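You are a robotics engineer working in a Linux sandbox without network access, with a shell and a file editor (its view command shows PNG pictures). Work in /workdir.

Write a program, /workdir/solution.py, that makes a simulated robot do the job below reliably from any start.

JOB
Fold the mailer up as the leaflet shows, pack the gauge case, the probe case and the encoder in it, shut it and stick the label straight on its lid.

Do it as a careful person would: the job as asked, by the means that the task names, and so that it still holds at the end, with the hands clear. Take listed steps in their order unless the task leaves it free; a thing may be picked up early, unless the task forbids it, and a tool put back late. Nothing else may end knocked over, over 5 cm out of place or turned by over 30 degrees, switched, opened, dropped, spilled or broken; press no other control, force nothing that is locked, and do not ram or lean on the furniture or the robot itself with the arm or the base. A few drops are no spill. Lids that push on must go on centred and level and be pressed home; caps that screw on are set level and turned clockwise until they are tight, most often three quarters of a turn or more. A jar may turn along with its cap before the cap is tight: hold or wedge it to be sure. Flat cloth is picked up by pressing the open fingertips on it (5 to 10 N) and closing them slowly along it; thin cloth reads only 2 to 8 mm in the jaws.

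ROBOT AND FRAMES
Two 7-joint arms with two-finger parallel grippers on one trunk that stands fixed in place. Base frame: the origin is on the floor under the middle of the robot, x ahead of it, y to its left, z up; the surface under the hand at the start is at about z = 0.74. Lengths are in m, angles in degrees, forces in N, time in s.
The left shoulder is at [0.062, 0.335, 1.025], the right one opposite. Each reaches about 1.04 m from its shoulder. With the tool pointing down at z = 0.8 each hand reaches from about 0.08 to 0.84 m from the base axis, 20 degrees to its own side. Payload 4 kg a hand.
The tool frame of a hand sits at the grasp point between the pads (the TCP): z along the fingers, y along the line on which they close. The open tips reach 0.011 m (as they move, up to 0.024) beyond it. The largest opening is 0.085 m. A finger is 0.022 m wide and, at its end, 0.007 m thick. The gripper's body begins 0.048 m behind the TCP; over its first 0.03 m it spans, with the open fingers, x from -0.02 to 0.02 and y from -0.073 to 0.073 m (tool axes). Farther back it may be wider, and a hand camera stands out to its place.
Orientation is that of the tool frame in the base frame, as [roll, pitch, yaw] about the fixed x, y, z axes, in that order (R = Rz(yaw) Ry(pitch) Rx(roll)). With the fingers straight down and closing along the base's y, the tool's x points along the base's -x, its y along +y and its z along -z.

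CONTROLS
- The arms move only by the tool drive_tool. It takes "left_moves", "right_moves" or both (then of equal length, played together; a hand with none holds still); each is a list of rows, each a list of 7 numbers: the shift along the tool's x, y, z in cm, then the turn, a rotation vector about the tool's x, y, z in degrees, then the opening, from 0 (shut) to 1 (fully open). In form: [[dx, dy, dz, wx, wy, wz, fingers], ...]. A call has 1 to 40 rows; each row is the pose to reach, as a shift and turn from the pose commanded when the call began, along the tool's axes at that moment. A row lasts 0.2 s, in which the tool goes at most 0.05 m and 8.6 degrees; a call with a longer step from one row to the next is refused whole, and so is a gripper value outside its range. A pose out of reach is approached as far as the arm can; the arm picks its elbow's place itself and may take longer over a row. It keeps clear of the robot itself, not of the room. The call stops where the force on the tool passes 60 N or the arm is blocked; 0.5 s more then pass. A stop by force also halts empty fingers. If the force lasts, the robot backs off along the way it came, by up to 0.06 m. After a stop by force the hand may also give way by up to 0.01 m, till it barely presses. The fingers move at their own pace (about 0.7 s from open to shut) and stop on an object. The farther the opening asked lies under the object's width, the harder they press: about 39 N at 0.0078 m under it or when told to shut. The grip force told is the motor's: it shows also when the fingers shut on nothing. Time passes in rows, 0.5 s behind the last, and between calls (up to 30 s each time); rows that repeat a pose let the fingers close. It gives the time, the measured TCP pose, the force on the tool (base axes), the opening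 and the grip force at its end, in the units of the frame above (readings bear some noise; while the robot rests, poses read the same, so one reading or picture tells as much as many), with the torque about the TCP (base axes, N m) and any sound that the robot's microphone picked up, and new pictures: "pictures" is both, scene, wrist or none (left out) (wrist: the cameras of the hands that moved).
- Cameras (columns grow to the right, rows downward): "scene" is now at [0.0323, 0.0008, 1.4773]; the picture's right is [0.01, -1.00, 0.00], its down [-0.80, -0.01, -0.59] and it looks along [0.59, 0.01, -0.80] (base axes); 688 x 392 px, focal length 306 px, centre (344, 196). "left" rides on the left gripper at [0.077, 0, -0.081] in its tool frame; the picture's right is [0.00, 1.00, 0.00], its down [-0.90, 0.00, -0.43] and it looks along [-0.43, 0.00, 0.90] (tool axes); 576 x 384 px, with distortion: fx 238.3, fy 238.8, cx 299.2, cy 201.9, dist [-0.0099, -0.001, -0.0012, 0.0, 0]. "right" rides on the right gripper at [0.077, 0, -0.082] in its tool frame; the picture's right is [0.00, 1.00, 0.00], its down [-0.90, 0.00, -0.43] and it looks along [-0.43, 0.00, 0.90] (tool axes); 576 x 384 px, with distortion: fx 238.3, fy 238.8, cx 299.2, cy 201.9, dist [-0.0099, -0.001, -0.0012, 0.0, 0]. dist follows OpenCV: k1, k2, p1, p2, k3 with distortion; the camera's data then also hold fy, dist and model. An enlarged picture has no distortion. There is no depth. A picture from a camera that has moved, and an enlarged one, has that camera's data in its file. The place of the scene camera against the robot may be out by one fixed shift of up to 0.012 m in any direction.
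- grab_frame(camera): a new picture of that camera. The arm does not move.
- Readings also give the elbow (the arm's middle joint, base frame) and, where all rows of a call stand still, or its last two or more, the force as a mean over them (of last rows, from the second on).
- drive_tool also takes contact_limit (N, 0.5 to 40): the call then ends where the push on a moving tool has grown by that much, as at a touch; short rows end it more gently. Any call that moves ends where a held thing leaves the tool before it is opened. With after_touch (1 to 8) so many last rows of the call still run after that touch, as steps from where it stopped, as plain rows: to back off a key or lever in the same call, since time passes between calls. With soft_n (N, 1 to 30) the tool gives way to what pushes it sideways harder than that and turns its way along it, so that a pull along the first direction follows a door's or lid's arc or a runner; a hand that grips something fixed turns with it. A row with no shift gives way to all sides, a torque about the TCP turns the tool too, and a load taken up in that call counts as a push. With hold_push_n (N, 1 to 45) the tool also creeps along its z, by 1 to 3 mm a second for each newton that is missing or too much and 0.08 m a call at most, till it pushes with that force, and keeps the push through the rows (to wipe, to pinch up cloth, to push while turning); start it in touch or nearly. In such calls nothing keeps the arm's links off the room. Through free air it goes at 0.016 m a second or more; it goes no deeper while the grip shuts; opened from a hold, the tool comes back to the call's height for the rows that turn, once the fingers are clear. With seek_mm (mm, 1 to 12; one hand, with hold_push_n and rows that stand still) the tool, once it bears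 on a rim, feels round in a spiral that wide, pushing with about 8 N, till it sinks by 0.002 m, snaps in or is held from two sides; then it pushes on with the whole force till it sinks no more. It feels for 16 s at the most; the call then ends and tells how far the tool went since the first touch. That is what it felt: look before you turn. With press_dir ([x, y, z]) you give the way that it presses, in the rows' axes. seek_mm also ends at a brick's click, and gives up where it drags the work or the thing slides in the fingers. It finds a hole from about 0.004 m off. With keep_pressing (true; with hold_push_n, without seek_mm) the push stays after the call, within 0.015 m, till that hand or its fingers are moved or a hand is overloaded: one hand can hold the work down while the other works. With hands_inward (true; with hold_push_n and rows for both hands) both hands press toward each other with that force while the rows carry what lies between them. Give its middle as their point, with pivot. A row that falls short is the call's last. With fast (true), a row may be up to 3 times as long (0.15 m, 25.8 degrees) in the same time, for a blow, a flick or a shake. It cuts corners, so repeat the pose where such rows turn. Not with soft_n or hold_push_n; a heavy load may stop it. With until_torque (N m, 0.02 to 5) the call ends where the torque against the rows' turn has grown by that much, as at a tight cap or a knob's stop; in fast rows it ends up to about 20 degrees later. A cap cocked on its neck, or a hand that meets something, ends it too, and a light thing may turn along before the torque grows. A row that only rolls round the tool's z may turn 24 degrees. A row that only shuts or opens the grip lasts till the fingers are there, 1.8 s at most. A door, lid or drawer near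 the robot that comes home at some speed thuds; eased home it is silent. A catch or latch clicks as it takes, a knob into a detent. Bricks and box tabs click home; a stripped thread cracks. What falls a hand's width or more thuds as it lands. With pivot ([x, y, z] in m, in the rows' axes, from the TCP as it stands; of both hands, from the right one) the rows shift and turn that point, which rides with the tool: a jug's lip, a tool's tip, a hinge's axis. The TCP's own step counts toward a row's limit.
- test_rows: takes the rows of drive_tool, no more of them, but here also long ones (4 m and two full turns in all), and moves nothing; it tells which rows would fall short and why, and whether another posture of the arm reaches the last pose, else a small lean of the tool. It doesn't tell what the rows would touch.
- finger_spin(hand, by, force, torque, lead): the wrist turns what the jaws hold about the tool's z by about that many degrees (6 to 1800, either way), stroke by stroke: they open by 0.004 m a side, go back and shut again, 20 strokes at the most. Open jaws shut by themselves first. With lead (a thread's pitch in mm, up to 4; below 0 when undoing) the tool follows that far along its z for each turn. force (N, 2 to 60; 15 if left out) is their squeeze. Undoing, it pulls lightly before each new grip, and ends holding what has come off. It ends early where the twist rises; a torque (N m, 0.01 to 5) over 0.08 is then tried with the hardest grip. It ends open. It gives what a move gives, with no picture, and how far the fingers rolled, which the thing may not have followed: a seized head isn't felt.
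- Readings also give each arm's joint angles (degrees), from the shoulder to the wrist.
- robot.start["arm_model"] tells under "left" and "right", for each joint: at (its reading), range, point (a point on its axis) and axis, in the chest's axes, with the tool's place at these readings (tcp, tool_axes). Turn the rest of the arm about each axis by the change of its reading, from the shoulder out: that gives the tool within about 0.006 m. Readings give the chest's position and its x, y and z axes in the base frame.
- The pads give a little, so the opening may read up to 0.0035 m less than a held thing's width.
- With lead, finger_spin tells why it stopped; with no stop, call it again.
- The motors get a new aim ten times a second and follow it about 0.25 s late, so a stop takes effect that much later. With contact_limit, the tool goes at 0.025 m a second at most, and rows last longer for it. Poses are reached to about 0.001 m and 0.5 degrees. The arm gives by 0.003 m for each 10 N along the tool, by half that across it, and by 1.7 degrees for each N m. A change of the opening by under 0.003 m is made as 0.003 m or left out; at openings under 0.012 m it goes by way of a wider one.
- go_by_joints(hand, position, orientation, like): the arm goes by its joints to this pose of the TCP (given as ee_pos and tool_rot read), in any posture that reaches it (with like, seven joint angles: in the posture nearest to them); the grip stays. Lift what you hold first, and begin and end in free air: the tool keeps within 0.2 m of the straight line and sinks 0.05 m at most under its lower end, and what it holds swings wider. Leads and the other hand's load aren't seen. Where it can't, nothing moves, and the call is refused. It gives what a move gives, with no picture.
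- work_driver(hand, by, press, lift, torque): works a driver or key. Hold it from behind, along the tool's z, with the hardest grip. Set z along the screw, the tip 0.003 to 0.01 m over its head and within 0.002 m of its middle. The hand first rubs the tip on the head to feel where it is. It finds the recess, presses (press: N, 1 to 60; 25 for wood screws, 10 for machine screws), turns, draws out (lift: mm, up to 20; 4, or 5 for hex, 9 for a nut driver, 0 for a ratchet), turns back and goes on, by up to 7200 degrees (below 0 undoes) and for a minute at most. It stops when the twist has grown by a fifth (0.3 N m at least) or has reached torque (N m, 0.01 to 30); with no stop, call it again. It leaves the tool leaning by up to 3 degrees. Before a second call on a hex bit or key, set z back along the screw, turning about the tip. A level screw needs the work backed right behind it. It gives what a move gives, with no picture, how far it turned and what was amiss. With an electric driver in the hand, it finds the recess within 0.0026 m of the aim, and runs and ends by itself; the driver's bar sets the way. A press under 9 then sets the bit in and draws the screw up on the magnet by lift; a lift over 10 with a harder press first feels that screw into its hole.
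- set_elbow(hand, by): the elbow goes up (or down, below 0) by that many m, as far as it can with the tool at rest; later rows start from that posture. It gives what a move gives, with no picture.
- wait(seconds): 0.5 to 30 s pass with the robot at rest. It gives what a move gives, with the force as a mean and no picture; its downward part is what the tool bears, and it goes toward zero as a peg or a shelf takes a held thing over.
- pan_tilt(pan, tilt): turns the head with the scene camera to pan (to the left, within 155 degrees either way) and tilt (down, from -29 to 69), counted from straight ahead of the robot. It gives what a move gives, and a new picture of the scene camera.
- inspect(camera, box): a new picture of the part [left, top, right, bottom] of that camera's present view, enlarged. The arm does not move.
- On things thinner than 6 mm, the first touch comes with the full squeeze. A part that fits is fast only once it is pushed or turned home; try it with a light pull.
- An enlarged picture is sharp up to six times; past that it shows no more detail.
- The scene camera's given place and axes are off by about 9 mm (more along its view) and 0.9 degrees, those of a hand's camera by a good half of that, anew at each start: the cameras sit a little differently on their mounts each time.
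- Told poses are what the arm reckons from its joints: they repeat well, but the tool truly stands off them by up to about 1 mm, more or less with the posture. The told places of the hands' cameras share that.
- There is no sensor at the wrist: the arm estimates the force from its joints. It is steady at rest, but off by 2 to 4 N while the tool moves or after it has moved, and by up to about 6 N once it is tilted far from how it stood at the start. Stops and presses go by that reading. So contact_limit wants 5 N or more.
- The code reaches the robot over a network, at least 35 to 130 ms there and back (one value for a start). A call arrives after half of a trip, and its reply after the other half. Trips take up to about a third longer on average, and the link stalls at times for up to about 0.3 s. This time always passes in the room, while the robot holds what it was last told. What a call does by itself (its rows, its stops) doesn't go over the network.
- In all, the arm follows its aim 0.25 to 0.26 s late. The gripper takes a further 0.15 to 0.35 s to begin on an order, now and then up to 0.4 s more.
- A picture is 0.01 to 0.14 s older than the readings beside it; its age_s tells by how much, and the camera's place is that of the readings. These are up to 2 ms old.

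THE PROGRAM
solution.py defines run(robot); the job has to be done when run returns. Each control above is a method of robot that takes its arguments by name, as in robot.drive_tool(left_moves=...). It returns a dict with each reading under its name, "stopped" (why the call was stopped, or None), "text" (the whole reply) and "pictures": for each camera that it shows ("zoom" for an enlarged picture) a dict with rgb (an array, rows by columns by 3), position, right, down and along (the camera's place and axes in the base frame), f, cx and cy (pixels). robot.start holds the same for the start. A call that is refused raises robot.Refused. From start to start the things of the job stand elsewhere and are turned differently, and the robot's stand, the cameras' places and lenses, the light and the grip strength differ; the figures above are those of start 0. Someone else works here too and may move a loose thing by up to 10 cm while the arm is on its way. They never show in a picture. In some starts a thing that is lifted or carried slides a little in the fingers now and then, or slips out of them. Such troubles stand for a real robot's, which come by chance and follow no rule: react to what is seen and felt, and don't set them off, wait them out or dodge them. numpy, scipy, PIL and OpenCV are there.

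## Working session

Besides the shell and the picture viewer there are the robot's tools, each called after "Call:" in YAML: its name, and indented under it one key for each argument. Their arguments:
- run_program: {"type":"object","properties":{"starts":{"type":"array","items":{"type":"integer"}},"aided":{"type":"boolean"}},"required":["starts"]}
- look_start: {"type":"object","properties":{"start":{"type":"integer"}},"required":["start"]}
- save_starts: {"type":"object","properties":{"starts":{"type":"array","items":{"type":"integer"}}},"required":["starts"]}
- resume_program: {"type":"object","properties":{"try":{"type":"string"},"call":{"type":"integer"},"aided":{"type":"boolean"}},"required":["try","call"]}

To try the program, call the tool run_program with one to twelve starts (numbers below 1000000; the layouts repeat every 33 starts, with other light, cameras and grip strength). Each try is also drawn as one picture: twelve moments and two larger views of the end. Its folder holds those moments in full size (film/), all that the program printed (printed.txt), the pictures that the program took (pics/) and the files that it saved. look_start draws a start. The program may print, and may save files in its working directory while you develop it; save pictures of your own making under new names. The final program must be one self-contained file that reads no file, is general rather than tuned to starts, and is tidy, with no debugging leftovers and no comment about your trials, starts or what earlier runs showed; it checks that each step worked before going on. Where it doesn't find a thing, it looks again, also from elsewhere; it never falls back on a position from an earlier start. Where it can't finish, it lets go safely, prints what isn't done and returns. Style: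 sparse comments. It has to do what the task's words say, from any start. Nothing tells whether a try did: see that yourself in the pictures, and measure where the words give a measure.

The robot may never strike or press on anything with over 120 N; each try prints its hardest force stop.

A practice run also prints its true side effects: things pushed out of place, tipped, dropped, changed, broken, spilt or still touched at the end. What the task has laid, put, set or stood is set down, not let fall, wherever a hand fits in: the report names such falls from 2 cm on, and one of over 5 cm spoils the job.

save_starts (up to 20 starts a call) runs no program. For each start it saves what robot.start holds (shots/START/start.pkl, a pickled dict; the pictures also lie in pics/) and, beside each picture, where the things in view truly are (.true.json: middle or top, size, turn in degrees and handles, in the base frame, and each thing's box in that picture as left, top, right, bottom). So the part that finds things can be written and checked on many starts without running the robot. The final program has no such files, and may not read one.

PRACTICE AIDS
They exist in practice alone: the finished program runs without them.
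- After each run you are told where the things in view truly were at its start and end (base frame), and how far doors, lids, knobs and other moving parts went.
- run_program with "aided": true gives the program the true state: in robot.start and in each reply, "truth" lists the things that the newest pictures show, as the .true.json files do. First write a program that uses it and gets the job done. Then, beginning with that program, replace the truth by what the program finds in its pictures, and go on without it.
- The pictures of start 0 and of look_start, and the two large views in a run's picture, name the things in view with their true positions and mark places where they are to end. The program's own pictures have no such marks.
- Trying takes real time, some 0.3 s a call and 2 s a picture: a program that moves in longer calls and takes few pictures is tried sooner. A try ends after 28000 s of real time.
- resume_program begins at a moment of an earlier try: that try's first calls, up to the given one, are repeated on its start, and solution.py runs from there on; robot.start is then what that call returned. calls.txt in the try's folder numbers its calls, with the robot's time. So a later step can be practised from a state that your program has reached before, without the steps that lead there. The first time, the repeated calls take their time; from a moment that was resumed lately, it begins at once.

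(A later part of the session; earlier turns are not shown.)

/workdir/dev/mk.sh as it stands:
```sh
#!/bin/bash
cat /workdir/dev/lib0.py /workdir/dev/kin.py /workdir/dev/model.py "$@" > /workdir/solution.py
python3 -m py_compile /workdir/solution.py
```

View /tmp/m.png

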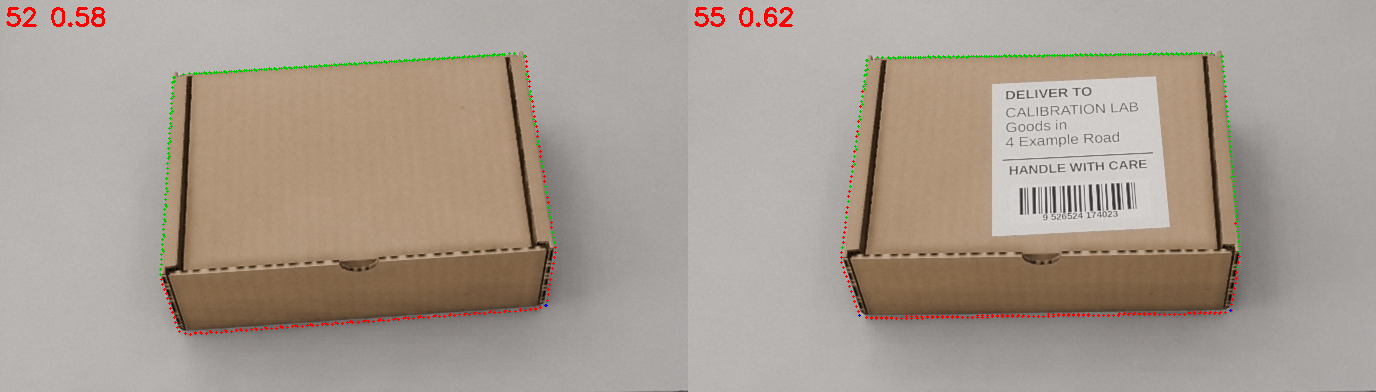

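```bash
cd /workdir; ls; cat src/mk.sh; wc -l src/*.py
```

```text
__pycache__
dev
dry.py
lg.sh
pics
runs
shots
solution.py
src
start0
#!/bin/bash
cd /workdir/src; cat a_head.py b_arm.py c_model.py c_view.py c_eyes.py dev.py cc_arrange.py "$@" > /workdir/solution.py; python3 -m py_compile /workdir/solution.py
   89 src/a_head.py
  259 src/b_arm.py
  180 src/c_eyes.py
  142 src/c_model.py
  137 src/c_view.py
  118 src/cc_arrange.py
  364 src/d_fold.py
   73 src/dev.py
   85 src/e_label.py
   87 src/f_pack.py
   10 src/t1.py
    7 src/t2.py
 1551 total
```

```bash
cd /workdir; cat src/a_head.py src/b_arm.py
```

```text
"""Fold a roll-end mailer, pack three things in it, shut it and label it.

Base-frame lengths are in metres. Lengths in the mailer's own frame are in millimetres:
X to its right, Y toward its lid, Z up from the table.
"""
import re
from collections import defaultdict

import cv2
import numpy as np
from scipy.optimize import least_squares
from scipy.spatial import cKDTree
from scipy.spatial.transform import Rotation

TABLE = 0.74
TIP = 24.0
X, Y, Z = np.eye(3)
HAND = {-1: 'left', 1: 'right'}
ENDS = {-1: 'front', 1: 'back'}


class Failed(Exception):
    """A step that could not be completed."""


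def sin(degrees):
    return np.sin(np.radians(degrees))


def cos(degrees):
    return np.cos(np.radians(degrees))


def unit(v):
    return np.asarray(v, float) / np.linalg.norm(v)


def wrap(degrees, period=360):
    return (degrees + period / 2) % period - period / 2


def heading(v):
    return np.degrees(np.arctan2(v[1], v[0]))


def turn(axis, degrees):
    return Rotation.from_rotvec(unit(axis) * degrees, degrees=True).as_matrix()


def aim(z, x):
    """Tool axes with the fingers along z and the camera's side toward x."""
    z = unit(z)
    y = unit(np.cross(z, x))
    return np.column_stack([np.cross(y, z), y, z])


def lean(x, y, camera):
    """Tool axes with the wrist leaning by x degrees toward +X and by y toward +Y."""
    return aim([-np.tan(np.radians(x)), -np.tan(np.radians(y)), -1], camera)


def tip_reach(gap):
    """How far the fingertips stand beyond the TCP at this opening, in mm."""
    return np.sqrt(57.5 ** 2 - (gap / 2 - 5.6) ** 2) - 33.2


def between(a, b, count):
    """count poses (position, axes, opening) that lead evenly from a to b."""
    swing = Rotation.from_matrix(a[1].T @ b[1]).as_rotvec()
    return [(a[0] + (b[0] - a[0]) * t, a[1] @ Rotation.from_rotvec(swing * t).as_matrix(), a[2] + (b[2] - a[2]) * t)
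            for t in np.arange(1, count + 1) / count]


def rows_needed(a, b, step, swing):
    angle = np.degrees(Rotation.from_matrix(a[1].T @ b[1]).magnitude())
    return max(1, int(np.ceil(max(np.linalg.norm(b[0] - a[0]) / step, angle / swing) - 1e-6)))


def densify(path, step=0.03, swing=10):
    poses = [path[0]]
    for pose in path[1:]:
        poses += between(poses[-1], pose, rows_needed(poses[-1], pose, step, swing))
    return poses


def shifted(pose, by=0, grip=None):
    return pose[0] + by, pose[1], pose[2] if grip is None else grip


class Chain:
    """Kinematics of one arm in the base frame, for choosing postures."""

    def __init__(self, start, hand):
        model = start['arm_model'][hand]
        chest, origin = np.array(start['chest axes']).T, np.array(start['chest position'])
        self.q0, self.limits = np.radians(model['at']), np.radians(model['range'])
        self.points = np.array(model['point']) @ chest.T + origin
        self.axes = np.array([unit(chest @ axis) for axis in model['axis']])
        self.tcp = chest @ model['tcp'] + origin
        self.tool = Rotation.from_matrix(chest @ np.array(model['tool_axes']).T).as_matrix()
        self.shoulder = self.points[1]
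        self.side = np.sign(self.shoulder[1])

    def forward(self, q):
        R, t = np.tile(np.eye(3), (len(q), 1, 1)), np.zeros((len(q), 3))
        points, axes = [], []
        for point, axis, change in zip(self.points, self.axes, (q - self.q0).T):
            points.append(R @ point + t)
            axes.append(R @ axis)
            R = R @ Rotation.from_rotvec(np.outer(change, axis)).as_matrix()
            t = points[-1] - R @ point
        return R @ self.tcp + t, R @ self.tool, np.stack(points, 1), np.stack(axes, 1)

    def solve(self, q, pose, rounds):
        for _ in range(rounds):
            p, R, points, axes = self.forward(q)
            error = np.hstack([pose[0] - p, 0.25 * Rotation.from_matrix(pose[1] @ R.transpose(0, 2, 1)).as_rotvec()])
            J = np.concatenate([np.cross(axes, p[:, None] - points), 0.25 * axes], 2)
            dq = (J @ np.linalg.solve(J.transpose(0, 2, 1) @ J + 1e-4 * np.eye(6), error[..., None]))[..., 0]
            q = q + dq / np.maximum(1, np.abs(dq).max(1, keepdims=True) / 0.4)
        p, R, points, _ = self.forward(q)
        return q, np.linalg.norm(pose[0] - p, axis=1) + 0.1 * np.linalg.norm(R - pose[1], axis=(1, 2)), points[:, 3]

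    def strain(self, q, elbow):
        """How near postures are to joint limits, a straight wrist or an awkward elbow."""
        def over(v):
            return np.maximum(v, 0) ** 2
        room = np.degrees(np.minimum(q - self.limits[:, 0], self.limits[:, 1] - q))
        out = elbow[:, 1] * self.side
        return (2 * over(1 - room / [20, 20, 20, 20, 20, 10, 20]).sum(1) + 2 * over(1 - np.abs(q[:, 5]) / 0.44)
                + over((out - (0.40 if self.side > 0 else 0.60)) / 0.04) + over((0.2 - out) / 0.05)
                + over((1.10 - elbow[:, 2]) / 0.06) + 0.1 * (q[:, 2] + 0.3) ** 2 + 0.02 * q[:, 4] ** 2)

    def track(self, q, path):
        """The worst strain along a path from each of the postures q, and the postures at its end."""
        worst = np.zeros(len(q))
        for pose in densify(path):
            q, miss, elbow = self.solve(q, pose, 3)
            worst = np.maximum(worst, self.strain(q, elbow) + 1000 * np.maximum(miss - 0.001, 0))
        return worst, q

    def postures(self, pose):
        swing = -self.side * np.radians(heading(pose[0] - self.shoulder))
        q = np.array([[swing + 0.7 * w, 0.8, w, 1.4, a, b, c] for w in np.arange(-1.5, 1.1, 0.3)
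                      for a, b in ((0, 1), (0, -1), (1.5, 1), (-1.5, 1)) for c in (-1.6, 1.6)])
        q, miss, _ = self.solve(q, pose, 20)
        q = wrap(q[miss < 0.002], 2 * np.pi)
        flipped = q * [1, 1, 1, 1, 1, -1, 1]
        flipped[:, [4, 6]] -= np.pi * np.sign(q[:, [4, 6]])
        q = np.vstack([q, flipped])
        return q[((q > self.limits[:, 0]) & (q < self.limits[:, 1])).all(1)]

    def best(self, path):
        """The least strain with which a path can be followed, and the posture to begin it in."""
        q = self.postures(path[0])
        if not len(q):
            return np.inf, None
        worst, _ = self.track(q, path)
        return worst.min(), q[worst.argmin()]

    def within_reach(self, pose):
        """The pose, drawn level toward the shoulder until the wrist reaches it."""
        arm = pose[0] - 0.31 * pose[1][:, 2] - self.shoulder
        spare = np.sqrt(max(0.69 ** 2 - arm[2] ** 2, 0)) - np.hypot(*arm[:2])
        return shifted(pose, min(spare, 0) * unit(arm * [1, 1, 0]))

    def resting(self, pose):
        """The pose moved to where the arm has room to change its posture."""
        return self.within_reach((np.array([0.48, 0.28 * self.side, 1.06]) + 0.12 * pose[1][:, 2] * [1, 1, 0], *pose[1:]))


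class Rig:
    """The robot, moved through absolute poses (position, axes, opening)."""

    # Balls (x, y, z, radius in mm, tool axes) that make up the hand and wrist behind the fingers.
    BODY = [(0, 45, -55, 28), (0, -45, -55, 28), (0, 0, -85, 32), (81, 0, -101, 25), (42, 0, -110, 25), (-35, 0, -105, 28),
            (45, 22, -155, 35), (45, -22, -155, 35), *((0, 0, z, 48) for z in range(-140, -321, -45))]

    def __init__(self, robot):
        self.robot = robot
        self.state = dict(robot.start)
        self.chain = {hand: Chain(robot.start, hand) for hand in HAND.values()}
        self.aimed = {hand: (*self.measured(hand), min(1.0, self.gap(hand) / 85)) for hand in HAND.values()}
        self.bearing, self.obstacles = {}, None
        self.clicks = 0

    def measured(self, hand):
        angles = self.state[hand + '_tool_rot']
        return np.array(self.state[hand + '_ee_pos']), Rotation.from_euler('xyz', angles, degrees=True).as_matrix()

    def force(self, hand):
        return np.array(self.state[hand + '_wrist_force'])

    def gap(self, hand):
        return 1000 * self.state[hand + '_finger_gap']

    def call(self, control, **arguments):
        reply = getattr(self.robot, control)(**arguments)
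        self.state.update(reply)
        self.clicks += str(reply.get('heard')).count('click')
        if reply.get('heard'): TRACE(self, 'sound', reply['heard'])
        return reply

    def resync(self, hand):
        self.aimed[hand] = (*self.measured(hand), self.aimed[hand][2])

    def recover(self, moved):
        """A stop leaves both hands aimed where they stand, so one that bore down has to press again."""
        for hand in HAND.values():
            self.resync(hand)
        for hand in set(self.bearing) - set(moved):
            self.press(hand, self.bearing[hand])

    def move(self, paths, step=0.03, swing=8.0, dwell=0, **options):
        """Play {hand: poses} together; returns why the motion was stopped, or None."""
        rows = {hand: [self.aimed[hand]] for hand in paths}
        for keys in zip(*paths.values()):
            count = max(rows_needed(rows[hand][-1], key, step, swing) for hand, key in zip(paths, keys))
            for hand, key in zip(paths, keys):
                rows[hand] += between(rows[hand][-1], key, count)
        rows = {hand: poses[1:] + poses[-1:] * dwell for hand, poses in rows.items()}
        while any(rows.values()):
            for hand, poses in rows.items():
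                p0, R0, _ = self.aimed[hand]
                options[hand + '_moves'] = [
                    [*(100 * R0.T @ (p - p0)).tolist(), *Rotation.from_matrix(R0.T @ R).as_rotvec(degrees=True).tolist(),
                     float(np.clip(grip, 0, 1))] for p, R, grip in poses[:40]]
            stopped = self.call('drive_tool', **options)['stopped']
            slipped = stopped and 'left the tool' in stopped and re.search(r'row (\d+)', stopped)
            done = max(1, int(slipped.group(1))) if slipped else 40
            for hand, poses in rows.items():
                self.aimed[hand], rows[hand] = poses[:done][-1], poses[done:]
            if stopped:
                TRACE(self, hand, stopped, self.aimed[hand])
                self.recover(paths)
            if stopped and not slipped:
                return stopped
            for hand, poses in rows.items():
                if poses and rows_needed(self.aimed[hand], poses[0], 0.049, 8.5) > 1:
                    return 'fell short'
        return None

    def go(self, hand, *path, **options):
        return self.move({hand: path}, **options)

    def grip(self, hand, opening, dwell=1):
        self.go(hand, shifted(self.aimed[hand], grip=opening), dwell=dwell)

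    def raised(self, hand, pose, height):
        return self.chain[hand].within_reach(shifted(pose, max(0, height - pose[0][2]) * Z))

    def passes(self, route):
        """Whether the hand keeps off the obstacles on a route, or at least comes no nearer than at its ends."""
        if self.obstacles is None:
            return True
        gaps = []
        for position, axes, opening in densify(route, 0.02):
            balls = np.array([*self.BODY, *((0, side * (42 * opening + out), z, 18) for side in HAND for out, z in ((0, 8), (8, -20)))]) / 1000
            gaps.append((self.obstacles.query(position + balls[:, :3] @ axes.T)[0] - balls[:, 3]).min())
        return min(gaps) > min(0.012, gaps[0] - 0.002, gaps[-1] - 0.002)

    def approach(self, hand, path, height=0.93):
        """Bring the hand from above to the first pose of a path, in a posture that suits all of it."""
        chain, now = self.chain[hand], self.aimed[hand]
        least, _ = chain.best(path)
        if least > 30:
            raise Failed(f'the {hand} arm cannot reach its work')
        q = np.radians([self.state[hand + '_joint angles']])
        for height in height + np.array([0, 0.06, 0.12, 0.18]):
            up, top = self.raised(hand, now, height), self.raised(hand, path[0], height)
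            for route in self.routes(up, top):
                if self.passes(route) and chain.track(q, [now, *route, *path])[0][0] < least + 0.5:
                    TRACE(self, hand, 'direct %.1f %.2f' % (least, height))
                    return self.travel(hand, *route, path[0])
            if self.passes([up, chain.resting(up)]) and self.passes([chain.resting(top), top]):
                break
        cost, q = chain.best([chain.resting(top), top, *path])
        TRACE(self, hand, 'by joints %.1f %.1f %.2f' % (least, cost, height))
        if cost > 30:
            raise Failed(f'the {hand} arm cannot reach its work')
        self.travel(hand, up, chain.resting(up))
        self.take_posture(hand, q)
        self.travel(hand, chain.resting(top), top, path[0])

    def take_posture(self, hand, q, halvings=3):
        position, axes = (part[0] for part in self.chain[hand].forward(q[None])[:2])
        try:
            self.call('go_by_joints', hand=hand, position=position.tolist(), like=np.degrees(q).tolist(),
                      orientation=Rotation.from_matrix(axes).as_euler('xyz', degrees=True).tolist())
        except self.robot.Refused:
            TRACE(self, hand, f'refused {np.round(self.state[hand + "_joint angles"])} {np.round(np.degrees(q))}')
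            if not halvings:
                raise Failed(f'the {hand} arm cannot change its posture')
            self.take_posture(hand, (q + np.radians(self.state[hand + '_joint angles'])) / 2, halvings - 1)
            self.take_posture(hand, q, halvings - 1)
        self.resync(hand)

    @staticmethod
    def routes(up, top):
        """Ways from one raised pose to another, with the wrist turning either way round."""
        yield [up, top]
        twist = wrap(heading(top[1][:, 0]) - heading(up[1][:, 0]))
        twist -= 360 * np.sign(twist)
        if abs(twist) < 280:
            tilt = Rotation.from_matrix(top[1].T @ turn(Z, twist) @ up[1]).as_rotvec()
            yield [up, *((up[0] + (top[0] - up[0]) * t,
                          turn(Z, twist * (t - 1)) @ top[1] @ Rotation.from_rotvec(tilt * (1 - t)).as_matrix(), top[2])
                         for t in (0.25, 0.5, 0.75)), top]

    def travel(self, hand, *path):
        """Move through free air, and make sure that the hand got there."""
        stopped = self.go(hand, *path, step=0.045)
        if not stopped and np.linalg.norm(self.measured(hand)[0] - path[-1][0]) > 0.003:
            TRACE(self, hand, 'travel missed', path[-1])
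            self.resync(hand)
            stopped = self.go(hand, path[-1])
        if stopped or np.linalg.norm(self.measured(hand)[0] - path[-1][0]) > 0.006:
            raise Failed(f'the {hand} arm did not get through ({stopped})')

    def stand_clear(self, *hands):
        """Take hands up and aside, out of the scene camera's view."""
        for hand in hands or HAND.values():
            chain, now = self.chain[hand], self.aimed[hand]
            place = np.array([0.42, 0.36 * chain.side, 1.10])
            if np.linalg.norm(now[0] - place) > 0.01:
                q = np.radians([self.state[hand + '_joint angles']])
                poses = [(place, lean(0, 0, turn(Z, heading(now[1][:, 0]) + twist) @ X), now[2]) for twist in (0, -30, 30, -60, 60)]
                poses.append(chain.within_reach((place, *now[1:])))
                routes = [[self.raised(hand, now, height), pose] for height in (0.95, 1.08) for pose in poses]
                self.travel(hand, *min(routes, key=lambda route: (not self.passes(route), round(chain.track(q, [now, *route])[0][0]))))

    def downward(self, hand):
        """The way to drive a hand for a plumb push. The slant makes up for the way the arm gives."""
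        return 0.27 * unit((self.chain[hand].shoulder - self.aimed[hand][0]) * [1, 1, 0]) - Z

    def press(self, hand, newtons, deepest=0.028):
        """Bear down from where the hand touches; returns the shift that it took."""
        slant, depth = self.downward(hand), 0
        more = min((newtons - max(0, self.force(hand)[2])) / 2200, deepest)
        while more > 0.001 and not self.go(hand, shifted(self.aimed[hand], more * slant), step=0.005):
            depth += more
            more = min((newtons - self.force(hand)[2]) / 1800, deepest - depth)
        return depth * slant

    def ease(self, hand, lift=0.0):
        """Take the pressure off a hand."""
        self.bearing.pop(hand, None)
        self.go(hand, (self.measured(hand)[0] + lift * Z, *self.aimed[hand][1:]), step=0.01)
```

```bash
cd /workdir; cat src/c_model.py src/c_view.py
```

```text
class Panel:
    """A flap of the mailer: a point on its crease, and unit vectors outward, along the crease and to its inner face."""

    def __init__(self, origin, out, side, normal):
        self.origin, self.out, self.side, self.normal = origin, out, side, normal

    def at(self, out, side=0.0, normal=0.0):
        return self.origin + out * self.out + side * self.side + normal * self.normal

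    def next(self, length, fold):
        return Panel(self.at(length), self.out * cos(fold) + self.normal * sin(fold), self.side,
                     self.normal * cos(fold) - self.out * sin(fold))

    def beside(self, width, fold):
        return Panel(self.origin, self.side, self.out, self.normal).next(width, fold)

    def behind(self, out, side, axes):
        """Where the shut fingertips are when they touch the outer face there."""
        return self.at(out, side, -1.5 - np.abs(self.normal @ axes[:, :2]) @ [11, 7.5])

    def slab(self, shape):
        """The corners of the panel's two faces."""
        shape = np.array(shape, float)
        return np.array([self.at(shape[:, :1], shape[:, 1:], face) for face in (-1.5, 1.5)])


def wall(end, fold, side=1):
    """The front (-1) or back (1) wall."""
    return Panel(1.5 * Z, end * Y, side * X, Z).next(66.4, fold)


def ear(end, side, wall_fold, fold):
    return wall(end, wall_fold, side).beside(104.9, fold)


def lid(fold, side=1, wall_fold=90):
    return wall(1, wall_fold, side).next(75, fold)


def side_wall(side, fold):
    return Panel(1.5 * Z, side * X, Y, Z).next(108.4, fold)


def mirrored(*half):
    return [*half, *((out, -side) for out, side in half[::-1])]


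def rectangle(length, width):
    return mirrored((-length / 2, width / 2), (length / 2, width / 2))


class Solid:
    """Slabs, as the corners of their two faces."""

    def __init__(self, slabs):
        self.corners = np.concatenate(slabs, 1)
        self.rings = np.split(np.arange(self.corners.shape[1]), np.cumsum([slab.shape[1] for slab in slabs])[:-1])
        self.following = np.concatenate([np.roll(ring, -1) for ring in self.rings])

    def outlines(self):
        return [self.corners[1, ring] for ring in self.rings]

    def points(self):
        """Points spread over the slabs."""
        rims = [np.linspace(outline, np.roll(outline, -1, 0), 12).reshape(-1, 3) for outline in self.outlines()]
        return np.vstack([np.linspace(rim, rim.mean(0), 5).reshape(-1, 3) for rim in rims])


def block(length, width, bottom, top):
    return Solid([np.array([[(*corner, z) for corner in rectangle(length, width)] for z in (bottom, top)])])


def mailer(folds):
    """The mailer's panels, for the angles of its creases in degrees; 'rocked' lifts it about the back wall's crease."""
    folds = defaultdict(float, folds)
    top = lid(folds['lid'], 1, folds['back'])
    slabs = [Panel(1.5 * Z, Y, X, Z).slab(rectangle(132.8, 216.8)),
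             wall(-1, folds['front']).slab([(63.5, 0), *mirrored((67, -8), (74.7, -11.5), (74.7, -104.9), (0, -104.9))]),
             wall(1, folds['back']).slab(mirrored((0, 104.9), (75, 104.9))),
             top.slab(mirrored((0, 97), (129.8, 97))),
             top.next(129.8, folds['tuck']).slab(mirrored((0, 92.2), (48, 92.2), (62.5, 86), (68.2, 72)))]
    for side, name in HAND.items():
        outer = side_wall(side, folds[name + ' outer'])
        ridge = outer.next(75, folds[name + ' ridge'])
        slabs += [outer.slab(mirrored((0, 67.5), (75, 67.5))),
                  ridge.slab(mirrored((0, 63.6), (6.7, 63.6))),
                  ridge.next(6.7, folds[name + ' inner']).slab(mirrored((0, 63.6), (72.2, 60.6))),
                  lid(folds['lid'], side, folds['back']).beside(97, folds[name + ' wing']).slab(
                      [(0, 1.5), (21.2, 8.4), (31.5, 15.5), (49.6, 34.4), (65, 56.6), (65, 100), (0, 122)])]
        slabs += [ear(end, side, folds[place], folds[f'{name} {place} ear']).slab(
            [(0, 2), (56, 2), (61.2, 7), (61.2, 56.2), (37.5, 69.7), (0, 73)]) for end, place in ENDS.items()]
    solid, crease = Solid(slabs), wall(1, 0).origin
    solid.corners = (solid.corners - crease) @ turn(X, folds['rocked']) + crease
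    return solid


class Frame:
    """A place and heading on the table, with its own axes in millimetres."""

    def __init__(self, x, y, yaw):
        self.origin, self.yaw, self.axes = np.array([x, y, TABLE]), yaw, turn(Z, yaw)

    def point(self, local):
        local = np.asarray(local, float)
        return self.origin + local @ self.axes.T[:local.shape[-1]] / 1000

    def local(self, point):
        return 1000 * (np.asarray(point) - self.origin) @ self.axes

    def tip(self, local, axes, gap=0.0):
        """The tool pose that has the point between the fingertips there."""
        return self.point(local - tip_reach(gap) * axes[:, 2]), self.axes @ axes, gap / 85

    def toward(self, other, part):
        return Frame(*(self.origin + part * (other.origin - self.origin))[:2], self.yaw + part * wrap(other.yaw - self.yaw))

    def moved(self, x, y, yaw):
        return Frame(*self.point((x, y))[:2], self.yaw + yaw)

    def near(self, other, millimetres, degrees, period=360):
        return np.linalg.norm(self.local(other.origin)) < millimetres and abs(wrap(other.yaw - self.yaw, period)) < degrees


class Thing:
    """One of the three things to pack: its colour and size, and its place and tilt in the mailer."""

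    HEIGHT = 17.0

    def __init__(self, name, colour, length, width, slot, tilt):
        self.name, self.colour, self.length, self.width, self.slot, self.tilt = name, colour, length, width, slot, tilt
        self.solid = block(length, width, 0, self.HEIGHT)

    def outline(self, place, margin=0):
        return place.point(rectangle(self.length + 2 * margin, self.width + 2 * margin))


THINGS = (Thing('gauge case', 'brown', 90, 50, -58, 20), Thing('probe case', 'blue', 100, 36, 66, -20),
          Thing('encoder', 'black', 60, 40, 7, 0))
BLANK = mailer({})
LABEL = block(100, 100, 75, 75)


class View:
    """A picture, balanced so that the table reads 1 in each colour, and the camera that took it."""

    def __init__(self, picture, error):
        self.position, self.error = np.array(picture['position']), error
        self.axes = np.column_stack([picture[axis] for axis in ('right', 'down', 'along')])
        self.focal, self.centre = picture['f'], np.array([picture['cx'], picture['cy']])
        rgb = cv2.GaussianBlur(picture['rgb'].astype(np.float32), (0, 0), 0.8)
        self.shape, light = rgb.shape[:2], rgb.mean(2)
        bright = rgb[light > 0.65 * np.percentile(light, 90)]
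        grey = bright[np.argsort(bright[:, 0] - bright[:, 2])[len(bright) // 10:len(bright) * 4 // 10]]
        rgb /= np.median(grey, 0)
        self.light, warm = rgb.mean(2), rgb[..., 0] - rgb[..., 2]
        card = min(0.11, 0.48 * np.median(np.append(warm[warm > 0.08], 0.2)))
        self.colour = {'brown': warm / card, 'blue': -warm / 0.18, 'black': (1 - self.light - 2 * np.abs(warm)) / 0.42,
                       'dark': (1 - self.light) / 0.35, 'white': self.light / 0.75}

    def pose(self, error=None):
        error = self.error if error is None else error
        return self.position + self.axes @ error[:3] / 1000, self.axes @ Rotation.from_rotvec(error[3:], degrees=True).as_matrix()

    def project(self, points, error=None):
        position, axes = self.pose(error)
        seen = (points - position) @ axes
        return self.focal * seen[..., :2] / seen[..., 2:] + self.centre

    def on_level(self, pixels, height):
        """The points that these pixels show at a height over the table, in mm."""
        position, axes = self.pose()
        rays = (pixels - self.centre) / self.focal @ axes.T[:2] + axes[:, 2]
        return position + rays * (TABLE + height / 1000 - position[2]) / rays[..., 2:]

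    def patches(self, mask, height, least, most):
        """The convex hulls of a mask's patches whose area at that height lies between these numbers of cm2."""
        mask = cv2.morphologyEx(mask.astype(np.uint8), cv2.MORPH_CLOSE, np.ones((3, 3)))
        hulls = [cv2.convexHull(contour)[:, 0] for contour in cv2.findContours(mask, cv2.RETR_EXTERNAL, cv2.CHAIN_APPROX_SIMPLE)[0]]
        for hull in hulls:
            moments = cv2.moments(self.on_level(hull, height)[:, :2].astype(np.float32))
            if least < 1e4 * moments['m00'] < most:
                yield hull, np.array([moments['m10'], moments['m01']]) / moments['m00']

    def filled(self, polygons):
        mask = np.zeros(self.shape, np.uint8)
        for polygon in polygons:
            cv2.fillPoly(mask, [np.round(16 * polygon).astype(np.int32)], 1, shift=4)
        return mask

    def silhouette(self, solid, pixels):
        sides = np.stack([*pixels, *pixels[::-1, solid.following]], 1)
        return self.filled([*sides, *(face[ring] for face in pixels for ring in solid.rings)])

    def covered(self, solid, place):
        return self.silhouette(solid, self.project(place.point(solid.corners))) > 0


def sample(image, pixels, outside=np.nan):
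    flat = pixels.reshape(-1, pixels.shape[-2], 2).astype(np.float32)
    return cv2.remap(image, flat, None, cv2.INTER_LINEAR, borderValue=outside).reshape(pixels.shape[:-1])


class Outline:
    """Points along a solid's silhouette in a picture, and their outward normals."""

    def __init__(self, view, solid, pixels, spacing=5):
        run = (pixels[:, solid.following] - pixels).mean(0)
        length = np.linalg.norm(run, axis=1)
        counts = (np.minimum(length, 1000) // spacing).astype(int)
        start = np.tile(np.repeat(np.arange(len(counts)), counts), 2)
        part = np.tile(np.concatenate([(np.arange(count) + 0.5) / count for count in counts if count]), 2)[:, None]
        normal = run[start, ::-1] * [1, -1] / (length[start] * np.repeat([1, -1], len(start) // 2))[:, None]
        points = pixels[:, start] * (1 - part) + pixels[:, solid.following[start]] * part
        face = (points * normal).sum(2).argmax(0)
        beyond = points[face, np.arange(len(face)), None] + normal[:, None] * np.array([[2], [5]])
        keep = sample(view.silhouette(solid, pixels).astype(np.float32), beyond).max(1) < 0.3
        self.face, self.start, self.end = face[keep], start[keep], solid.following[start[keep]]
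        self.part, self.normal = part[keep], normal[keep]

    def along(self, corners):
        return corners[self.face, self.start] * (1 - self.part) + corners[self.face, self.end] * self.part

    def offsets(self, pixels, colour, reach):
        """How far outward of each point the colour ends, or nan where it doesn't within reach."""
        steps = np.arange(-reach - 2, reach + 2.1, 0.25)
        profile = sample(colour, self.along(pixels)[:, None] + steps[:, None] * self.normal[:, None])
        inside, outside = profile[:, :-16], profile[:, 16:]
        drop = np.nan_to_num(profile[:, 4:-12] - profile[:, 12:-4]) * ((inside > 0.9) & (outside < 0.9) & (inside - outside > 0.4))
        best = drop.argmax(1)
        return np.where((best > 0) & (best < drop.shape[1] - 1), steps[8 + best], np.nan)


def match(view, mask, solid, places, span):
    """Of these places, shifted by up to span mm, the one where the solid's outline lies nearest to the mask's."""
    border = cv2.morphologyEx(mask.astype(np.uint8), cv2.MORPH_GRADIENT, np.ones((3, 3)))
    distance = cv2.distanceTransform(1 - border, cv2.DIST_L2, 3)
    shifts = np.array([(x, y, 0) for x in np.linspace(-span, span, 17) for y in np.linspace(-span, span, 17)]) / 1000
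    found = []
    for place in places:
        corners = place.point(solid.corners)
        points = Outline(view, solid, view.project(corners)).along(corners)
        if len(points):
            points = points[::1 + len(points) // 120]
            costs = np.minimum(sample(distance, view.project(points + shifts[:, None]), 8), 8).mean(1)
            costs += np.linalg.norm(shifts, axis=1)
            found.append((costs.min(), Frame(*(place.origin + shifts[costs.argmin()])[:2], place.yaw)))
    return min(found, key=lambda option: option[0])[1] if found else places[0]


def adjust(model, spread, views, colour, start=0):
    """Fit numbers with this spread, which the model turns into a solid and its corners in each view, to the colour's edges.

    Returns them, and the share of the outline that lies on an edge.
    """
    numbers, spread = start + np.zeros(len(spread)), np.array(spread, float)
    for reach in (10, 6, 4, 3, 3):
        solid, pixels = model(numbers)
        nudged = [model(numbers + nudge)[1] for nudge in 0.01 * np.eye(len(spread))]
        slopes, offsets = [], []
        for number, view in enumerate(views):
            outline = Outline(view, solid, pixels[number])
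            offsets.append(outline.offsets(pixels[number], view.colour[colour], reach))
            slopes.append([100 * (outline.along(other[number] - pixels[number]) * outline.normal).sum(1) for other in nudged])
        slopes, offsets = np.hstack(slopes).T, np.hstack(offsets)
        seen, step = np.isfinite(offsets), np.zeros(len(spread))
        slopes, offsets = slopes[seen], offsets[seen]
        for _ in range(8):
            weighted = slopes.T / (4 + 4 * ((slopes @ step - offsets) / (0.25 * reach)) ** 2)
            step = np.linalg.solve(weighted @ slopes + np.diag(spread ** -2), weighted @ offsets - numbers / spread ** 2)
        numbers = numbers + step
    return numbers, (np.abs(slopes @ step - offsets) < 1.5).sum() / max(len(seen), 1)


def settle(view, solid, place, colour):
    """The place fitted to the picture, and the share of the outline that bears it out."""
    numbers, share = adjust(lambda numbers: (solid, [view.project(place.moved(*numbers).point(solid.corners))]), (15, 15, 10), [view], colour)
    return place.moved(*numbers), share
```

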